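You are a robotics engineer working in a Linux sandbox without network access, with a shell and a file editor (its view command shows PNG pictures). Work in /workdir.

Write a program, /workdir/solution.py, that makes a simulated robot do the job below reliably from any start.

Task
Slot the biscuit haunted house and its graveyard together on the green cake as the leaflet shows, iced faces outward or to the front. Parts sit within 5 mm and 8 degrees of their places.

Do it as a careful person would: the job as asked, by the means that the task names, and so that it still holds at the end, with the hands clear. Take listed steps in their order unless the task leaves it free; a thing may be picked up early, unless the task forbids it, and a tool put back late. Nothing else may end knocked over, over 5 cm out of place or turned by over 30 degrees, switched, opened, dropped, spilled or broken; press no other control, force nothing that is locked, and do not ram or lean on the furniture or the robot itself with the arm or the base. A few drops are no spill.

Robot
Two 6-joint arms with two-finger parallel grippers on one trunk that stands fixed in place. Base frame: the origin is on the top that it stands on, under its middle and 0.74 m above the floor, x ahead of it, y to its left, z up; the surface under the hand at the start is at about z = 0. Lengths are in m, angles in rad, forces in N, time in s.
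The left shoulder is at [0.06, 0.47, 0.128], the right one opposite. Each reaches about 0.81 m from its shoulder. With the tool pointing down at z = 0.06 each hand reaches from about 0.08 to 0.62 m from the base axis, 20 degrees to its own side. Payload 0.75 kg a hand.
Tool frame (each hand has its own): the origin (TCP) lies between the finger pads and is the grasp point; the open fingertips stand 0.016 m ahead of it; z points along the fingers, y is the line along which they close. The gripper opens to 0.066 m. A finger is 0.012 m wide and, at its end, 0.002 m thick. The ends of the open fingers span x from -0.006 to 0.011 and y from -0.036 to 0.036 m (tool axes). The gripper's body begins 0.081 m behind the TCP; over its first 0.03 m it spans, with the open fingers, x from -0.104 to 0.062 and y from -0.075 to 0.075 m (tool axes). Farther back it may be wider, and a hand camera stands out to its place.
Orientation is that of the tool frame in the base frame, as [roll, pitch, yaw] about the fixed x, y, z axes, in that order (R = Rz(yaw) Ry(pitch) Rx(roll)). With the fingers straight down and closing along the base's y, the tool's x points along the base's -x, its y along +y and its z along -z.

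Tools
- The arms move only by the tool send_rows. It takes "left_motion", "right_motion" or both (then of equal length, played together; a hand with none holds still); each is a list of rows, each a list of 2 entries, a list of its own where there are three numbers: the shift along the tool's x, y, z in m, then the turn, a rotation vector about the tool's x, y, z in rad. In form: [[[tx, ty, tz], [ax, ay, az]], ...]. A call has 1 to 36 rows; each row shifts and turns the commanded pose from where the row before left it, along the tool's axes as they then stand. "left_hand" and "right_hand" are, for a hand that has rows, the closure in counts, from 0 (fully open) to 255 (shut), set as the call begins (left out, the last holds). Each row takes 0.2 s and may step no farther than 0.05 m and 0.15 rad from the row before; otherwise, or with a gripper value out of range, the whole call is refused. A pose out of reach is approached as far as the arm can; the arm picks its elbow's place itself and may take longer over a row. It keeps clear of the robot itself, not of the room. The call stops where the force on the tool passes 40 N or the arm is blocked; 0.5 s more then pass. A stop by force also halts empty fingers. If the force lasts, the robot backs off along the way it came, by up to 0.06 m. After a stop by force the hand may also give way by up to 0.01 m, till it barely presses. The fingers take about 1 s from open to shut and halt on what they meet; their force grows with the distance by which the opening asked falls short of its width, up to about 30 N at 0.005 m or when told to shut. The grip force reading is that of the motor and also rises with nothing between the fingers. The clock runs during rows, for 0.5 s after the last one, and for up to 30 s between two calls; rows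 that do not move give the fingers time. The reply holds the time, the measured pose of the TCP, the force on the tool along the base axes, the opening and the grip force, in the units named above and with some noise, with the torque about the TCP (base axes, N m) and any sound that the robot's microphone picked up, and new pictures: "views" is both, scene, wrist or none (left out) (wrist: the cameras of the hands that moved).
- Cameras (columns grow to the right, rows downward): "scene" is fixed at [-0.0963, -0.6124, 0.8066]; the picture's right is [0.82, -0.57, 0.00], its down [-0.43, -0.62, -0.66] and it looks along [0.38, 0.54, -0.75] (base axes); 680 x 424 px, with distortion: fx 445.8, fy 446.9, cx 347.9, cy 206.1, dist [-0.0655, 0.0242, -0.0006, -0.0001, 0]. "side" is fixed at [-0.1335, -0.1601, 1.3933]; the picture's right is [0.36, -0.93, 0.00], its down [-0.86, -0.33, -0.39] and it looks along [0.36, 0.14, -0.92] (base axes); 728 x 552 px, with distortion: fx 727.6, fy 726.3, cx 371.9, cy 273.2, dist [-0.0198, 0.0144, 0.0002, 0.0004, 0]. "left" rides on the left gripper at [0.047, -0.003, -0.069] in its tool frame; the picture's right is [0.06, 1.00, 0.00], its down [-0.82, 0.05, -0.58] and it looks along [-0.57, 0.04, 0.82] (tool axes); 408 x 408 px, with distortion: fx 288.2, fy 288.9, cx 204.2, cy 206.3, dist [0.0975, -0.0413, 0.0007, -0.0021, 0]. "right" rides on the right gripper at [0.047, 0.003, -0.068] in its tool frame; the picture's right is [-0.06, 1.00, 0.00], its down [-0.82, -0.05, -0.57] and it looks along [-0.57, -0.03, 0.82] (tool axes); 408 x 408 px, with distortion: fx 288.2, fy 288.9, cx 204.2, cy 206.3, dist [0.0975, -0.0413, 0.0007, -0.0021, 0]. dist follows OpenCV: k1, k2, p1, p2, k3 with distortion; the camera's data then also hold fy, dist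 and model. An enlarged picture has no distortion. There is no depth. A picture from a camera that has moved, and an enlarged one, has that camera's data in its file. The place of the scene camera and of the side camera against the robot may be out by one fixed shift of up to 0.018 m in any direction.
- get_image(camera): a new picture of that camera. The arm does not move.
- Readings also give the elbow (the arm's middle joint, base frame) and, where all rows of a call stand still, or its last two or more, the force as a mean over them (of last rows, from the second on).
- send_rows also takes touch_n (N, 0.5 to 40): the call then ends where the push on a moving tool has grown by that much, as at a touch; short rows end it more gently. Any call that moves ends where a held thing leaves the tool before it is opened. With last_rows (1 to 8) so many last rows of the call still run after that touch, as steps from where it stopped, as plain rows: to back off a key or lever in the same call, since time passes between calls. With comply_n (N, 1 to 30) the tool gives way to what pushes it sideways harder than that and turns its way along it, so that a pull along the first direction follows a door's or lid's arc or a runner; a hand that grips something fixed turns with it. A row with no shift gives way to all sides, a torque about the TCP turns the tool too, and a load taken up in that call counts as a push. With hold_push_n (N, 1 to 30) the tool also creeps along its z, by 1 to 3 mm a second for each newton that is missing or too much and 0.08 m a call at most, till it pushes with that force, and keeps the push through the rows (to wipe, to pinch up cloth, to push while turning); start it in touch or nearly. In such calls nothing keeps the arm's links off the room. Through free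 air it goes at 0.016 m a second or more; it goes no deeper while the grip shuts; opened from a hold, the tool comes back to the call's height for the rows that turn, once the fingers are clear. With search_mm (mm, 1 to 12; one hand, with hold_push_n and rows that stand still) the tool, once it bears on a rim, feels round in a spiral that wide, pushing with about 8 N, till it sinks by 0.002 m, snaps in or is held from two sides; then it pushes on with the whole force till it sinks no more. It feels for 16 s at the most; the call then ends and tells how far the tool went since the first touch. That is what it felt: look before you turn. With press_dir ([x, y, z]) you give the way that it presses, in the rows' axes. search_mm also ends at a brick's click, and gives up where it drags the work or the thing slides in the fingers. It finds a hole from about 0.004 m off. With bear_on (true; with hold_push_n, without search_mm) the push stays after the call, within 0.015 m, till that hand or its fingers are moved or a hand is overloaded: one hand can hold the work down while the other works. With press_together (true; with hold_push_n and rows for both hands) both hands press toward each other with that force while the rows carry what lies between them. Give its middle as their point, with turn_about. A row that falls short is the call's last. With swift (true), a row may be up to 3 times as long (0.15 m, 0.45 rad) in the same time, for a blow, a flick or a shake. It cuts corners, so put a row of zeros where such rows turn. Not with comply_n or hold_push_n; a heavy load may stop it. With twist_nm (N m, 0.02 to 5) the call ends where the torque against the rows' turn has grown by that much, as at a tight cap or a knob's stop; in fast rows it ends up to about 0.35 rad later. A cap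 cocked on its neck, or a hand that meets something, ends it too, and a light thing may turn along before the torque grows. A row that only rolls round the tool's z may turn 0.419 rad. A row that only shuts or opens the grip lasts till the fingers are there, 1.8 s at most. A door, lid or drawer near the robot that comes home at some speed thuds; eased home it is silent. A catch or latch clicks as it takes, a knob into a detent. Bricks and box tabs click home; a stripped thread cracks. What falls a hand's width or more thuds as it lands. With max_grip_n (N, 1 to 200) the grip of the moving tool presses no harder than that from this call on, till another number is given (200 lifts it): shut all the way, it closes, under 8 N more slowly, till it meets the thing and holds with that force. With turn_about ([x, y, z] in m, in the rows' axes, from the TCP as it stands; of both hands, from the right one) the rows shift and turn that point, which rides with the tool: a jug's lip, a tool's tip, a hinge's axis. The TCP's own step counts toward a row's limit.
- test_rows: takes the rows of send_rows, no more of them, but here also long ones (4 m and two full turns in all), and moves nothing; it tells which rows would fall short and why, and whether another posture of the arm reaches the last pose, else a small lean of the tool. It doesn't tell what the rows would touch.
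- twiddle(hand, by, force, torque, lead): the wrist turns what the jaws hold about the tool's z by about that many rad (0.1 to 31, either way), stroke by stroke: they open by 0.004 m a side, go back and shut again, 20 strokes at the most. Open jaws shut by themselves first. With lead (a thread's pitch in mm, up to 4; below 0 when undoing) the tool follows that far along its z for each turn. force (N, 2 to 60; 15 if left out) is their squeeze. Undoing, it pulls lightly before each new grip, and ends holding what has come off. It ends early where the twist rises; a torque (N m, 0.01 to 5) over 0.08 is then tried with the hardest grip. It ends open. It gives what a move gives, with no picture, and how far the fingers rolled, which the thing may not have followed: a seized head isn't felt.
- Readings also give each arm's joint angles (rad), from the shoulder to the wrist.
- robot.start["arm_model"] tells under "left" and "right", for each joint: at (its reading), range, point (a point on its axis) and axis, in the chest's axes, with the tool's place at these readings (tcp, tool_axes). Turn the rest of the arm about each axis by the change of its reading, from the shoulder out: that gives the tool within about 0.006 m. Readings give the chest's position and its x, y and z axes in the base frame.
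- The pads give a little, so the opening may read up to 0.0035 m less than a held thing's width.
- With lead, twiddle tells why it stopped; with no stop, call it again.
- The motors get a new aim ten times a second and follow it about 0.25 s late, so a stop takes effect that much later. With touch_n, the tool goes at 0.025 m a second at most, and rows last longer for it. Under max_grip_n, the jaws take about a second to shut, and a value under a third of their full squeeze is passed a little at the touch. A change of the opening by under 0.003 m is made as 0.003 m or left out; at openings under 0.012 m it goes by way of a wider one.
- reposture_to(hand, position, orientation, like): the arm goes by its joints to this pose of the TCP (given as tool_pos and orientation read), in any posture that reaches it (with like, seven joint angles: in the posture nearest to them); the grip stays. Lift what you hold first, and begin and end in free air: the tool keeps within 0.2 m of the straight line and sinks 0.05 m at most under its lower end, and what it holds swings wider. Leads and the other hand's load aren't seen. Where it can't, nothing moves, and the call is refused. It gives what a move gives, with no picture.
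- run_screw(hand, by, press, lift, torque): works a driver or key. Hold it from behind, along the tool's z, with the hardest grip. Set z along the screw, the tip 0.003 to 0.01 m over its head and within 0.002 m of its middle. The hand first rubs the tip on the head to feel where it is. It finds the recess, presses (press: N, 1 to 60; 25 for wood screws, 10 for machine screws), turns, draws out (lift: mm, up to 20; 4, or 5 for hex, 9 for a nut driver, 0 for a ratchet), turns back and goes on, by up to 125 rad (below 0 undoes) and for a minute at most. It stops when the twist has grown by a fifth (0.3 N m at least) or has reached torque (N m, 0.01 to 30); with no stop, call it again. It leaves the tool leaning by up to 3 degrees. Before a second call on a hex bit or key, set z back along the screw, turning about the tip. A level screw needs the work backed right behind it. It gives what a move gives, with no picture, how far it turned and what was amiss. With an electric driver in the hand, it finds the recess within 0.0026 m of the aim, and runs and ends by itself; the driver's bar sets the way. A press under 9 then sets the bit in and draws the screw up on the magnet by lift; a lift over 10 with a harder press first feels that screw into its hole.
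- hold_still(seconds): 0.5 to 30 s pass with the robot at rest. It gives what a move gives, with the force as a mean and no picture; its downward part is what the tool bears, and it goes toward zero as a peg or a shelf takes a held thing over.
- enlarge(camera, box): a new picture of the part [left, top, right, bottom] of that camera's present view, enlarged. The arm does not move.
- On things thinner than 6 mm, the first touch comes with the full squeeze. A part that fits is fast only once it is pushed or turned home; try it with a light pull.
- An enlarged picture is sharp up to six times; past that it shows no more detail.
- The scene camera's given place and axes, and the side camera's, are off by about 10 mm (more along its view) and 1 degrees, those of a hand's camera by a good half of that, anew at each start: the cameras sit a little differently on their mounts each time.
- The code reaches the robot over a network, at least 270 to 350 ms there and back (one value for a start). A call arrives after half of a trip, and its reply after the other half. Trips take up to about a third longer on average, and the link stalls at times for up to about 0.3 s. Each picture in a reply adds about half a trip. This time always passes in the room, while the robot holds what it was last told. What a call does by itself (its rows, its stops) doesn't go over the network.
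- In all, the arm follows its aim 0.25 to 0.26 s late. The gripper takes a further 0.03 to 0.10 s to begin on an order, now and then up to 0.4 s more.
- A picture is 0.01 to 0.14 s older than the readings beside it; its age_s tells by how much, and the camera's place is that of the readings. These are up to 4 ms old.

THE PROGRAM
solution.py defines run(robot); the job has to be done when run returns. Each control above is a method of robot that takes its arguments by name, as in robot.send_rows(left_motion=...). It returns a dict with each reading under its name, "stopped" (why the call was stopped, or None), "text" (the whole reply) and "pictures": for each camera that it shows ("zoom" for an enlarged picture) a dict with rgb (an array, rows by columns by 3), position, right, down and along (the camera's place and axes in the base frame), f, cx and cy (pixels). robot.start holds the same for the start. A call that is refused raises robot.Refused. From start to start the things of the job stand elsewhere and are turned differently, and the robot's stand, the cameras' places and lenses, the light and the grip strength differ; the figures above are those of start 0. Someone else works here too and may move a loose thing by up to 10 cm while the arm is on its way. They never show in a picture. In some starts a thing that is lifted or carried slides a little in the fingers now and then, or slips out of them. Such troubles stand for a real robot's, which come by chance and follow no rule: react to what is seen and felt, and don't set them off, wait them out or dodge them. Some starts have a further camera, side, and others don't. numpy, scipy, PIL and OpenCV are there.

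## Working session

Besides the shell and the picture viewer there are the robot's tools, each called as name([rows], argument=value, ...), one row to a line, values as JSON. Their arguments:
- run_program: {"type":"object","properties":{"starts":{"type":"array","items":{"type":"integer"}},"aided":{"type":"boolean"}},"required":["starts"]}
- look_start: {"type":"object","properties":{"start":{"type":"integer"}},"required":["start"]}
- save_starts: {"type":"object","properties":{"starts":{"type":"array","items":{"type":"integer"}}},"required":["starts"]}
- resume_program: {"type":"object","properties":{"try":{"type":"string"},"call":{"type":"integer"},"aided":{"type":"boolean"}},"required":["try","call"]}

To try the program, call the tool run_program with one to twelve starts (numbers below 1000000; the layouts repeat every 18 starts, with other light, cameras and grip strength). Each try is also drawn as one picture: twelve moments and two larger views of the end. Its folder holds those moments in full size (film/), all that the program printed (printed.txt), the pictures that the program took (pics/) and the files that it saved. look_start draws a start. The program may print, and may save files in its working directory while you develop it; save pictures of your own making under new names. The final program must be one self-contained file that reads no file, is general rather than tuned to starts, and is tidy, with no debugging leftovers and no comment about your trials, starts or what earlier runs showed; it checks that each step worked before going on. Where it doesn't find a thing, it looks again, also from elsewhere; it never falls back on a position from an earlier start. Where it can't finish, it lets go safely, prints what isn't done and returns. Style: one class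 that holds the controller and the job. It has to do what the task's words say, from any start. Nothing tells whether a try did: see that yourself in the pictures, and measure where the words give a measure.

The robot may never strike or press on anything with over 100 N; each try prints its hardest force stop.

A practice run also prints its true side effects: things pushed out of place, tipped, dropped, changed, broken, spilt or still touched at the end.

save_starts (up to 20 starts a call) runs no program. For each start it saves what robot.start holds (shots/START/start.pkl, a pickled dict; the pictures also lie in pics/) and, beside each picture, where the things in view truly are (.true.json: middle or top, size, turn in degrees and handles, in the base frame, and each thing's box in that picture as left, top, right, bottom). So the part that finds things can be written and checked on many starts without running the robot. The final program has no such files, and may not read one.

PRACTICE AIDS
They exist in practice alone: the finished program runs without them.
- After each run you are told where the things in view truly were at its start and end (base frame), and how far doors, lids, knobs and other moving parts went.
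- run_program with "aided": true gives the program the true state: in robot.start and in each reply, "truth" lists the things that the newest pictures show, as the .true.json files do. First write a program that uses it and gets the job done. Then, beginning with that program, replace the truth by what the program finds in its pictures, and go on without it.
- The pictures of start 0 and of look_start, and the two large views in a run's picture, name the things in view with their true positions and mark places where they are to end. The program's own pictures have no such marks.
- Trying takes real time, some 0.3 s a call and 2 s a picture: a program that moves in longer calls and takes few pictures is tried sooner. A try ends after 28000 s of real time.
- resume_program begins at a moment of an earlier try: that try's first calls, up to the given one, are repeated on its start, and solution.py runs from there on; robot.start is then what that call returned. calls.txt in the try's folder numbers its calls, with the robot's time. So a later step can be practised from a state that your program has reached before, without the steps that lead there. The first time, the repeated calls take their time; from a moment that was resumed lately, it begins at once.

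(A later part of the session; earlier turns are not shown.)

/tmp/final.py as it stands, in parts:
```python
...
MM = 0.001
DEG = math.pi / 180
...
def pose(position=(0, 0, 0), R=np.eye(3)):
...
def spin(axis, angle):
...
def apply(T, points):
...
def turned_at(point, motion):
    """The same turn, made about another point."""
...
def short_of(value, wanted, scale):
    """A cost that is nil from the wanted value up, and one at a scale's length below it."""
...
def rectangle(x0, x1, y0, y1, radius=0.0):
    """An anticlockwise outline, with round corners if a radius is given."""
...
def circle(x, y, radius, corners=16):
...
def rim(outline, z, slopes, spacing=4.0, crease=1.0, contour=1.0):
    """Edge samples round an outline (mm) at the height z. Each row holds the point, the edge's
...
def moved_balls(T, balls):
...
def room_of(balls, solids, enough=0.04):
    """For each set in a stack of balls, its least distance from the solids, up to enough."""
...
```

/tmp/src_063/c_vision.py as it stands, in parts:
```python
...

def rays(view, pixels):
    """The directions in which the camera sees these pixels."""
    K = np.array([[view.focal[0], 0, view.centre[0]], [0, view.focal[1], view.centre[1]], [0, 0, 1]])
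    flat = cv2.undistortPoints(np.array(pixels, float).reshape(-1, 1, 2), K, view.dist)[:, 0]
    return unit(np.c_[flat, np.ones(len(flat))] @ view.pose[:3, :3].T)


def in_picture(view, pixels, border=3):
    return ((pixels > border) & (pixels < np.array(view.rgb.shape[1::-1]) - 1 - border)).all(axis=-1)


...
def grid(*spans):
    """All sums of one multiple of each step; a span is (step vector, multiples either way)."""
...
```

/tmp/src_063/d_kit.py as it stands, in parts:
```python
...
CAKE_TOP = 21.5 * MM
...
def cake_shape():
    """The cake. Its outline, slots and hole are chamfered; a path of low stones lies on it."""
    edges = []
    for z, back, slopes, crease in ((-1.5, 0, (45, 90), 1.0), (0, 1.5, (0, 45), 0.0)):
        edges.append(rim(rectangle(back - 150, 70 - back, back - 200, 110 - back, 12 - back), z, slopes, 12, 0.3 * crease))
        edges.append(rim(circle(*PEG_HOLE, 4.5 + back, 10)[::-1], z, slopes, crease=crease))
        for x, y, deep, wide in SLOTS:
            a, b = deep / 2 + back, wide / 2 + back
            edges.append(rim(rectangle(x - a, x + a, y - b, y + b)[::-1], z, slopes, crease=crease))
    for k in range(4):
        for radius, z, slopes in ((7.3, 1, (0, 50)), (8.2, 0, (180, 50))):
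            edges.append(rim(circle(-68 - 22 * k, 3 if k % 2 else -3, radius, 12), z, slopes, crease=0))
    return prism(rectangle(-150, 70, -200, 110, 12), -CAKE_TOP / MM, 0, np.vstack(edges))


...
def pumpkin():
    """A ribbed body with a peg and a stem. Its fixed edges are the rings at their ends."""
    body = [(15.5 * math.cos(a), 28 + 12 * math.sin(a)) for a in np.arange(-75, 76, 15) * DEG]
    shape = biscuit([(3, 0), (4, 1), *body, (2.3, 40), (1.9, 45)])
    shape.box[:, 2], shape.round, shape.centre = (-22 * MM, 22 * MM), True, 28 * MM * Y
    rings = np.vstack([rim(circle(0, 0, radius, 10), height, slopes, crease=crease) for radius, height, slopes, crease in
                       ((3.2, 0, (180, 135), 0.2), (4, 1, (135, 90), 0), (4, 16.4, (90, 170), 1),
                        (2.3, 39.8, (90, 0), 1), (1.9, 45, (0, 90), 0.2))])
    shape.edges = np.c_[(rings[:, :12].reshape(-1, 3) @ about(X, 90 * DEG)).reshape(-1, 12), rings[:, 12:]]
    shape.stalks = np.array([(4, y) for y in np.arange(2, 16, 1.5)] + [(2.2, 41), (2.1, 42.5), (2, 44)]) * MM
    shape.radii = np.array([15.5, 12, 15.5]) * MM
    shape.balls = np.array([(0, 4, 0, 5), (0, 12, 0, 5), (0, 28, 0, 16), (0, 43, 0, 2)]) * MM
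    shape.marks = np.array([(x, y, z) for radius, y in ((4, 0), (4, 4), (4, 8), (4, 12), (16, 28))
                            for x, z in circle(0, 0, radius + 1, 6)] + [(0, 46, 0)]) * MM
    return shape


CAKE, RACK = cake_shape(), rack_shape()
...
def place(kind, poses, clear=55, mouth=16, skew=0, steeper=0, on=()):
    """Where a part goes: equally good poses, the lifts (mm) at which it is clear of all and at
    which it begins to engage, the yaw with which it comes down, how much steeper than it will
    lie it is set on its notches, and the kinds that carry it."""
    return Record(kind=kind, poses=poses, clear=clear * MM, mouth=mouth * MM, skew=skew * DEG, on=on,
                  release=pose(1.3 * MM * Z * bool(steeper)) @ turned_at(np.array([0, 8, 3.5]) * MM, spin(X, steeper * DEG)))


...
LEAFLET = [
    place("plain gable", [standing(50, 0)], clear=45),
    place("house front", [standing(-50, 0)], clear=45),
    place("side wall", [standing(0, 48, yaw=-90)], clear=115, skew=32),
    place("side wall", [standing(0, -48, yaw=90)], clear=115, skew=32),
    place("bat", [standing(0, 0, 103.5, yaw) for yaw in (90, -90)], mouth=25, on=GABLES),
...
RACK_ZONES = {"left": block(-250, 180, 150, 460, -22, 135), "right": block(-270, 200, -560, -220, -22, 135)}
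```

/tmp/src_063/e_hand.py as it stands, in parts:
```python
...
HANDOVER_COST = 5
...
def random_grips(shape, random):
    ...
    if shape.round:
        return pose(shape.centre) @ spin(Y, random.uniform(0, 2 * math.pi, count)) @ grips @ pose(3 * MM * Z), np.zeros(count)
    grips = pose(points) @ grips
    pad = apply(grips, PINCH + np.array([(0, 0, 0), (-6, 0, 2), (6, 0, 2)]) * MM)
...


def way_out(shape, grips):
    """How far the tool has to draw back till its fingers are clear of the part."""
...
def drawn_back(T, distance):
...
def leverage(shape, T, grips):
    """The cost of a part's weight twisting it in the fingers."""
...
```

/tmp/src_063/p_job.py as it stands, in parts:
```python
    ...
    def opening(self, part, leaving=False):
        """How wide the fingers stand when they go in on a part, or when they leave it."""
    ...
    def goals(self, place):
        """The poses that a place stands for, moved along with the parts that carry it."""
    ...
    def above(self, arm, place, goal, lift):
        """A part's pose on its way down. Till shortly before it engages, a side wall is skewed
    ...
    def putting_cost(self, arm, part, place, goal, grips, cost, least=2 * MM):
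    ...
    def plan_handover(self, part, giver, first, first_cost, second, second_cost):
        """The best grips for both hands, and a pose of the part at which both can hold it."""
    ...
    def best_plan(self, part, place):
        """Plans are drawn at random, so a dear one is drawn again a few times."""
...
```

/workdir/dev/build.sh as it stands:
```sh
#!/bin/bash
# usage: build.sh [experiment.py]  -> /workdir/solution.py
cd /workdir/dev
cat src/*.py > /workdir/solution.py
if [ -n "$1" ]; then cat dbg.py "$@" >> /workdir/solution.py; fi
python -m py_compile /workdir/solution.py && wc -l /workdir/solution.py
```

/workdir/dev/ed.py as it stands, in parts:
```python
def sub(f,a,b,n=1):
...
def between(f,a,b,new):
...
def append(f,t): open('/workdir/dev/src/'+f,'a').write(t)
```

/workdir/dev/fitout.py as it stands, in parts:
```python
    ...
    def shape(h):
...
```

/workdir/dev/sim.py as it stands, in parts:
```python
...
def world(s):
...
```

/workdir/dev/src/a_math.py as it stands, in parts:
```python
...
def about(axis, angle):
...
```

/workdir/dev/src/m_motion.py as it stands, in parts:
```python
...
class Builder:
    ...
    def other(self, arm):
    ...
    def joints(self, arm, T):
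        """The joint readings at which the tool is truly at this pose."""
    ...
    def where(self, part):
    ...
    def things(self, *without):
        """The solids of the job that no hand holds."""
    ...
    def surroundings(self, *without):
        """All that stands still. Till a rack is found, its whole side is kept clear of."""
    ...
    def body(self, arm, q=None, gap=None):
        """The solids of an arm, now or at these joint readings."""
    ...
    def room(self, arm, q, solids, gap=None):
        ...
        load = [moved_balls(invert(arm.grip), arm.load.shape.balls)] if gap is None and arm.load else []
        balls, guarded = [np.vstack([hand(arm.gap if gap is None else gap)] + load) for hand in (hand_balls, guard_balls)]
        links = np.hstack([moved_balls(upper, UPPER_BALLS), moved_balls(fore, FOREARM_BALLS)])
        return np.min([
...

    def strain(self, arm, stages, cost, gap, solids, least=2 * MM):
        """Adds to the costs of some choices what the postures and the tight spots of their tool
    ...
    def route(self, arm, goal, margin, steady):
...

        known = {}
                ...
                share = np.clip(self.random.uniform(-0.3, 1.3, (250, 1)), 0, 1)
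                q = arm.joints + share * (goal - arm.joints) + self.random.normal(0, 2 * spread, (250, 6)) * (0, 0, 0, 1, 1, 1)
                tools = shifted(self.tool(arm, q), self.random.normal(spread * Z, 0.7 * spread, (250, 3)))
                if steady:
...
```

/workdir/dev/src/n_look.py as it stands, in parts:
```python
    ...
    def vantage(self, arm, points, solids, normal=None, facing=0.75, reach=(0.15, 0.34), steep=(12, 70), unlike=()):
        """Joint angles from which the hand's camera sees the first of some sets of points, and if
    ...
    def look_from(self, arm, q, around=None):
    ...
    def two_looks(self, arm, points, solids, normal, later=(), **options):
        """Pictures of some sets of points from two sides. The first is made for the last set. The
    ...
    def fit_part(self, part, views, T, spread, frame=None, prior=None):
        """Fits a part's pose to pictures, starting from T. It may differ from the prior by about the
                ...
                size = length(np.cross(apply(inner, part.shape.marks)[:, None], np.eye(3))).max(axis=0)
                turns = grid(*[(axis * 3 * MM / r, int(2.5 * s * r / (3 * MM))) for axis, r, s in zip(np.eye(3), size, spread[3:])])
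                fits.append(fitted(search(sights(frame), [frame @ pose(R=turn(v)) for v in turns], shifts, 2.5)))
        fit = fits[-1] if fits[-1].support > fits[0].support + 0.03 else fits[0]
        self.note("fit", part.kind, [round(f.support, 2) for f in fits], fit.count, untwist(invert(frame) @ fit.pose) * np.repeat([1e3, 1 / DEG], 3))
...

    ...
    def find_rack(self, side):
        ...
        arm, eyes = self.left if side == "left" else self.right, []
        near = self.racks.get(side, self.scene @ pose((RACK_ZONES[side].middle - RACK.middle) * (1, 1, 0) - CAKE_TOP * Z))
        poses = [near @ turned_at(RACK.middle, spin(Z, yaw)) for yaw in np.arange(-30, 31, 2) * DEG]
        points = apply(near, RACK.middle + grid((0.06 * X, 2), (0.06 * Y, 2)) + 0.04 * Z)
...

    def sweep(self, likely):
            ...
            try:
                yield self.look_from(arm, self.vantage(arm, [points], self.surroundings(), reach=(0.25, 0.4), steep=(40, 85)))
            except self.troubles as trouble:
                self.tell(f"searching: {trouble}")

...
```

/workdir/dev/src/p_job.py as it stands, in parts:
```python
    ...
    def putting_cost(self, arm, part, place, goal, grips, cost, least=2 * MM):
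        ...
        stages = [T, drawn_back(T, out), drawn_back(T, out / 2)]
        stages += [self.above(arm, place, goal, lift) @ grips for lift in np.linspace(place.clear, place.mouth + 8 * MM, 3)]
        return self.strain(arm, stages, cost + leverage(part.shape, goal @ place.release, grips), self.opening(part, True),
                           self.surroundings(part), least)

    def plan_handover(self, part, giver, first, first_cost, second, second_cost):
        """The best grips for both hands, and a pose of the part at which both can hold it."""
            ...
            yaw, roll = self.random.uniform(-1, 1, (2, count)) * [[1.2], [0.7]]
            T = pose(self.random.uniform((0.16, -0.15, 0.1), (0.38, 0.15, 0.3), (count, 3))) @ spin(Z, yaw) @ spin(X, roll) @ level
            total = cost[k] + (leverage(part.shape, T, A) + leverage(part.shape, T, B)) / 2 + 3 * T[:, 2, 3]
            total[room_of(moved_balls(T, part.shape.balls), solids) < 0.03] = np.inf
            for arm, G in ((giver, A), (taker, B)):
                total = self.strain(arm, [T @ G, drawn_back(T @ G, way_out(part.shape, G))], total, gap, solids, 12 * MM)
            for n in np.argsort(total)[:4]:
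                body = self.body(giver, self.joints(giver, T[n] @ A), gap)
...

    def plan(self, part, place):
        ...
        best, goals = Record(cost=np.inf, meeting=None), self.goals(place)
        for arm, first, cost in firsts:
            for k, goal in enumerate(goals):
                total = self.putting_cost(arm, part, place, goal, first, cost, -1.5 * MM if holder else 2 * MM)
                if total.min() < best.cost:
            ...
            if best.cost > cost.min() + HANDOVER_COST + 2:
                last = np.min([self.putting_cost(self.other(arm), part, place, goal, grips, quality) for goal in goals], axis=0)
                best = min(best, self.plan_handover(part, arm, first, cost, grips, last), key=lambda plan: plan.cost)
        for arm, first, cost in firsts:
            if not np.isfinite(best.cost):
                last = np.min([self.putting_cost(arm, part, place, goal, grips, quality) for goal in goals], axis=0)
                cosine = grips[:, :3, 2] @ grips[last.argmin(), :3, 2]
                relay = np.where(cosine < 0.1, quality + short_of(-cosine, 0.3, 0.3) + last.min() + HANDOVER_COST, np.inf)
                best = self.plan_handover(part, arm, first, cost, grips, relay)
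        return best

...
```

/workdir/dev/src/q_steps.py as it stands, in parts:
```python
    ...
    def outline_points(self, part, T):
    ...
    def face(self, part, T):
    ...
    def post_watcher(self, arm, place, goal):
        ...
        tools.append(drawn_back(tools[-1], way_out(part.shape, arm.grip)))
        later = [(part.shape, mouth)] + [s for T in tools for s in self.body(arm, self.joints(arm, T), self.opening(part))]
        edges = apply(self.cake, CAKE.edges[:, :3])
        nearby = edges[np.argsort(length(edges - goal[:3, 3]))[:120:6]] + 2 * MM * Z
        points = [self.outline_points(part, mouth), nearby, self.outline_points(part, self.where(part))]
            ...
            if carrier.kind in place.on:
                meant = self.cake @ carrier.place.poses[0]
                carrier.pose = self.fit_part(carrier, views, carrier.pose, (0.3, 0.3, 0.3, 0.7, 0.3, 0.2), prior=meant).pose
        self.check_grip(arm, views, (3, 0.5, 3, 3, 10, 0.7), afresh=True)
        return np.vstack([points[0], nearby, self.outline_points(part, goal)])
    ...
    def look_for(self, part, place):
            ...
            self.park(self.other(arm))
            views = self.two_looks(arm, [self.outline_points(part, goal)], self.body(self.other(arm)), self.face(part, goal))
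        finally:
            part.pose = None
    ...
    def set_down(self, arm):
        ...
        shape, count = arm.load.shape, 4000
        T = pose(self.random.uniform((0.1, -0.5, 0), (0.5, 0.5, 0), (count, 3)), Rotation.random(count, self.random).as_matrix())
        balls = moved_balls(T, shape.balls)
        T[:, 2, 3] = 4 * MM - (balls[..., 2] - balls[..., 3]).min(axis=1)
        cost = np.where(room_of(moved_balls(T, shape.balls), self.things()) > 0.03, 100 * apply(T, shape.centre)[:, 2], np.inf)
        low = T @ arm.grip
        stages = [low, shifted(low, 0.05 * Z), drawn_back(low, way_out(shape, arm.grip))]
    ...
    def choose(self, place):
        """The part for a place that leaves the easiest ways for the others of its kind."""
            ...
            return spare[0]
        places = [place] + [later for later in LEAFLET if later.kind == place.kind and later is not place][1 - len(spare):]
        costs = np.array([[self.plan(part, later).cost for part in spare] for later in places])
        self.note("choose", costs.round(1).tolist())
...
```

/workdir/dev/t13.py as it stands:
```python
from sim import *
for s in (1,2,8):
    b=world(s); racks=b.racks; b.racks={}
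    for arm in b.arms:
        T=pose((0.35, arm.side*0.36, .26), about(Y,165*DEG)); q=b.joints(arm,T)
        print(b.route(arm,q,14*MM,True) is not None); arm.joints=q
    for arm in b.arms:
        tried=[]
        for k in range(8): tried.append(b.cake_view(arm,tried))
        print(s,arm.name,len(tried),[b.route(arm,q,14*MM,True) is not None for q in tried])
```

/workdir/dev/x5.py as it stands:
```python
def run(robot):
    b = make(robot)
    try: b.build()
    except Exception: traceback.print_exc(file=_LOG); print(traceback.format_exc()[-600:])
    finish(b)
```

```bash
cd /workdir/dev; cat > /tmp/e.py <<'E'
from ed import *
between('c_vision.py','def rays(view','def in_picture','')
sub('d_kit.py','''        edges.append(rim(rectangle(back - 150, 70 - back, back - 200, 110 - back, 12 - back), z, slopes, 12, 0.3 * crease))
''','''        outline = rectangle(back - 150, 70 - back, back - 200, 110 - back, 12 - back)
        edges.append(rim(outline, z, slopes, 12, 0.3 * crease))
''')
sub('d_kit.py','''    rings = np.vstack([rim(circle(0, 0, radius, 10), height, slopes, crease=crease) for radius, height, slopes, crease in
''','''    rings = np.vstack([rim(circle(0, 0, radius, 10), height, slopes, crease=crease)
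                       for radius, height, slopes, crease in
''')
sub('d_kit.py','''    return Record(kind=kind, poses=poses, clear=clear * MM, mouth=mouth * MM, skew=skew * DEG, on=on,
                  release=pose(1.3 * MM * Z * bool(steeper)) @ turned_at(np.array([0, 8, 3.5]) * MM, spin(X, steeper * DEG)))
''','''    release = pose(1.3 * MM * Z * bool(steeper)) @ turned_at(np.array([0, 8, 3.5]) * MM, spin(X, steeper * DEG))
    return Record(kind=kind, poses=poses, clear=clear * MM, mouth=mouth * MM, skew=skew * DEG, on=on, release=release)
''')
sub('e_hand.py','''        return pose(shape.centre) @ spin(Y, random.uniform(0, 2 * math.pi, count)) @ grips @ pose(3 * MM * Z), np.zeros(count)
''','''        grips = pose(shape.centre) @ spin(Y, random.uniform(0, 2 * math.pi, count)) @ grips @ pose(3 * MM * Z)
        return grips, np.zeros(count)
''')
sub('m_motion.py','''        balls, guarded = [np.vstack([hand(arm.gap if gap is None else gap)] + load) for hand in (hand_balls, guard_balls)]
''','''        gap = arm.gap if gap is None else gap
        balls, guarded = [np.vstack([hand(gap)] + load) for hand in (hand_balls, guard_balls)]
''')
sub('m_motion.py','''                q = arm.joints + share * (goal - arm.joints) + self.random.normal(0, 2 * spread, (250, 6)) * (0, 0, 0, 1, 1, 1)
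''','''                wrist = self.random.normal(0, 2 * spread, (250, 6)) * (0, 0, 0, 1, 1, 1)
                q = arm.joints + share * (goal - arm.joints) + wrist
''')
sub('n_look.py','''                turns = grid(*[(axis * 3 * MM / r, int(2.5 * s * r / (3 * MM))) for axis, r, s in zip(np.eye(3), size, spread[3:])])
''','''                turns = grid(*[(axis * 3 * MM / r, int(2.5 * s * r / (3 * MM)))
                               for axis, r, s in zip(np.eye(3), size, spread[3:])])
''')
sub('n_look.py','''        near = self.racks.get(side, self.scene @ pose((RACK_ZONES[side].middle - RACK.middle) * (1, 1, 0) - CAKE_TOP * Z))
''','''        beside = pose((RACK_ZONES[side].middle - RACK.middle) * (1, 1, 0) - CAKE_TOP * Z)
        near = self.racks.get(side, self.scene @ beside)
''')
sub('n_look.py','''                yield self.look_from(arm, self.vantage(arm, [points], self.surroundings(), reach=(0.25, 0.4), steep=(40, 85)))
''','''                q = self.vantage(arm, [points], self.surroundings(), reach=(0.25, 0.4), steep=(40, 85))
                yield self.look_from(arm, q)
''')
sub('p_job.py','''        stages += [self.above(arm, place, goal, lift) @ grips for lift in np.linspace(place.clear, place.mouth + 8 * MM, 3)]
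        return self.strain(arm, stages, cost + leverage(part.shape, goal @ place.release, grips), self.opening(part, True),
                           self.surroundings(part), least)
''','''        stages += [self.above(arm, place, goal, lift) @ grips
                   for lift in np.linspace(place.clear, place.mouth + 8 * MM, 3)]
        cost = cost + leverage(part.shape, goal @ place.release, grips)
        return self.strain(arm, stages, cost, self.opening(part, True), self.surroundings(part), least)
''')
sub('p_job.py','''            T = pose(self.random.uniform((0.16, -0.15, 0.1), (0.38, 0.15, 0.3), (count, 3))) @ spin(Z, yaw) @ spin(X, roll) @ level
''','''            spots = self.random.uniform((0.16, -0.15, 0.1), (0.38, 0.15, 0.3), (count, 3))
            T = pose(spots) @ spin(Z, yaw) @ spin(X, roll) @ level
''')
sub('p_job.py','''                total = self.strain(arm, [T @ G, drawn_back(T @ G, way_out(part.shape, G))], total, gap, solids, 12 * MM)
''','''                stages = [T @ G, drawn_back(T @ G, way_out(part.shape, G))]
                total = self.strain(arm, stages, total, gap, solids, 12 * MM)
''')
sub('p_job.py','''        for arm, first, cost in firsts:
            for k, goal in enumerate(goals):
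''','''
        def putting(arm):
            return np.min([self.putting_cost(arm, part, place, goal, grips, quality) for goal in goals], axis=0)

        for arm, first, cost in firsts:
            for k, goal in enumerate(goals):
''')
sub('p_job.py','''                last = np.min([self.putting_cost(self.other(arm), part, place, goal, grips, quality) for goal in goals], axis=0)
''','''                last = putting(self.other(arm))
''')
sub('p_job.py','''                last = np.min([self.putting_cost(arm, part, place, goal, grips, quality) for goal in goals], axis=0)
''','''                last = putting(arm)
''')
sub('p_job.py','''                relay = np.where(cosine < 0.1, quality + short_of(-cosine, 0.3, 0.3) + last.min() + HANDOVER_COST, np.inf)
                best = self.plan_handover(part, arm, first, cost, grips, relay)
''','''                relay = quality + short_of(-cosine, 0.3, 0.3) + last.min() + HANDOVER_COST
                best = self.plan_handover(part, arm, first, cost, grips, np.where(cosine < 0.1, relay, np.inf))
''')
sub('q_steps.py','''        later = [(part.shape, mouth)] + [s for T in tools for s in self.body(arm, self.joints(arm, T), self.opening(part))]
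''','''        later = [(part.shape, mouth)]
        later += [solid for T in tools for solid in self.body(arm, self.joints(arm, T), self.opening(part))]
''')
sub('q_steps.py','''                meant = self.cake @ carrier.place.poses[0]
                carrier.pose = self.fit_part(carrier, views, carrier.pose, (0.3, 0.3, 0.3, 0.7, 0.3, 0.2), prior=meant).pose
''','''                meant, spread = self.cake @ carrier.place.poses[0], (0.3, 0.3, 0.3, 0.7, 0.3, 0.2)
                carrier.pose = self.fit_part(carrier, views, carrier.pose, spread, prior=meant).pose
''')
sub('q_steps.py','''            views = self.two_looks(arm, [self.outline_points(part, goal)], self.body(self.other(arm)), self.face(part, goal))
''','''            points = [self.outline_points(part, goal)]
            views = self.two_looks(arm, points, self.body(self.other(arm)), self.face(part, goal))
''')
sub('q_steps.py','''        T = pose(self.random.uniform((0.1, -0.5, 0), (0.5, 0.5, 0), (count, 3)), Rotation.random(count, self.random).as_matrix())
''','''        spots = self.random.uniform((0.1, -0.5, 0), (0.5, 0.5, 0), (count, 3))
        T = pose(spots, Rotation.random(count, self.random).as_matrix())
''')
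sub('q_steps.py','''        cost = np.where(room_of(moved_balls(T, shape.balls), self.things()) > 0.03, 100 * apply(T, shape.centre)[:, 2], np.inf)
''','''        free = room_of(moved_balls(T, shape.balls), self.things()) > 0.03
        cost = np.where(free, 100 * apply(T, shape.centre)[:, 2], np.inf)
''')
sub('q_steps.py','''        places = [place] + [later for later in LEAFLET if later.kind == place.kind and later is not place][1 - len(spare):]
''','''        alike = [later for later in LEAFLET if later.kind == place.kind and later is not place]
        places = [place] + alike[1 - len(spare):]
''')
E
PYTHONPATH=. python /tmp/e.py; python final.py /tmp/final.py; cat sim.py; python t13.py | tail -4
```

```text
2013 lines; long: []
"""offline planning harness: perfect arms, true poses"""
from lib import *
src=''.join(open(f).read() for f in sorted(glob.glob('/workdir/dev/src/[m-y]*.py')))
VERB=[0]
Builder.note=lambda self,*a: print('   ',*[round(float(x),3) if isinstance(x,(float,np.floating)) else x for x in a]) if VERB[0] else None
Builder.keep=lambda *a:None
F=pickle.load(open('/workdir/dev/fixed.pkl','rb'))
def world(s):
    st=pickle.load(open(f'/workdir/shots/{s}/start.pkl','rb'))
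    b=Builder(Record(start=st))
    th={(t['name'],tuple(t['centre'])):t for c in('side','scene') for t in json.load(open(f'/workdir/shots/{s}/pics/000_{c}.true.json'))['things']}.values()
    T=F[s,'side'][1]; b.scene=b.cake=flat_pose(T[0,3],T[1,3],CAKE_TOP,0)
    for side,ref in (('left','gingerbread house front'),('right','plain gingerbread gable')):
        r=[t for t in th if t['name']==ref][0]; b.racks[side]=flat_pose(*r['centre'][:2],0,(r['yaw']+90)*DEG)
    for p in b.parts:
        if p.rack: p.pose=b.racks[p.rack]@p.seat
        else:
            t=[t for t in th if 'pump' in t['name']][0]; p.pose=flat_pose(*t['centre'][:2],0,0)@UPRIGHT
            if t['tilt']: p.pose=pose((*t['centre'][:2],.0145))@spin(Z,90*DEG)@UPRIGHT@spin(X,t['tilt']*DEG)@pose(-p.shape.centre)
    return bTraceback (most recent call last):
  File "/workdir/dev/t13.py", line 3, in <module>
    b=world(s); racks=b.racks; b.racks={}
  File "/workdir/dev/sim.py", line 10, in world
    b=Builder(Record(start=st))
  File "/tmp/all_src.py", line 838, in __init__
    self.robot, self.troubles = robot, (RuntimeError, ValueError, robot.Refused)
                                                                  ^^^^^^^^^^^^^
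AttributeError: 'types.SimpleNamespace' object has no attribute 'Refused'
```

```bash
cd /workdir/dev; sed -i 's/Record(start=st)/Record(start=st,Refused=KeyError)/' sim.py; python t13.py | tail -3; cat > t53.py <<'E'
from sim import *
for s in (2,):
    b=world(s)
    for arm in b.arms:
        arm.joints=b.joints(arm,pose((0.35, arm.side*0.36, .26), about(Y,165*DEG)))
    for pl in LEAFLET:
        part=b.choose(pl); p=b.best_plan(part,pl); print(s,pl.kind,round(p.cost,1),p.arm.name,p.meeting is not None)
        part.place,part.rack,part.pose=pl,None,b.goals(pl)[0]
E
time python t53.py
```

```text
True
8 left 8 [True, True, True, True, True, True, True, True]
8 right 8 [True, True, True, True, True, True, True, True]
2 plain gable 0.4 left False
2 house front 0.4 left False
2 side wall 0.2 left False
2 side wall 0.2 left False
2 bat 0.9 left False
2 roof 9.6 right True
2 roof 0.9 left False
2 split tree 1.8 left False
2 pointed tree 2.1 left False
2 gravestone 0.2 left False
2 gravestone 5.7 left False
2 gravestone 0.2 left False
2 pumpkin 3.8 right False
2 ghost 16.6 left True
2 fence 1.9 left False
2 fence 2.0 right False
real	0m33.849s
user	0m38.564s
sys	0m0.672s
```

```bash
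cd /workdir/dev; ./build.sh x5.py; cp -r src /tmp/src_064
```

```text
2090 /workdir/solution.py
```

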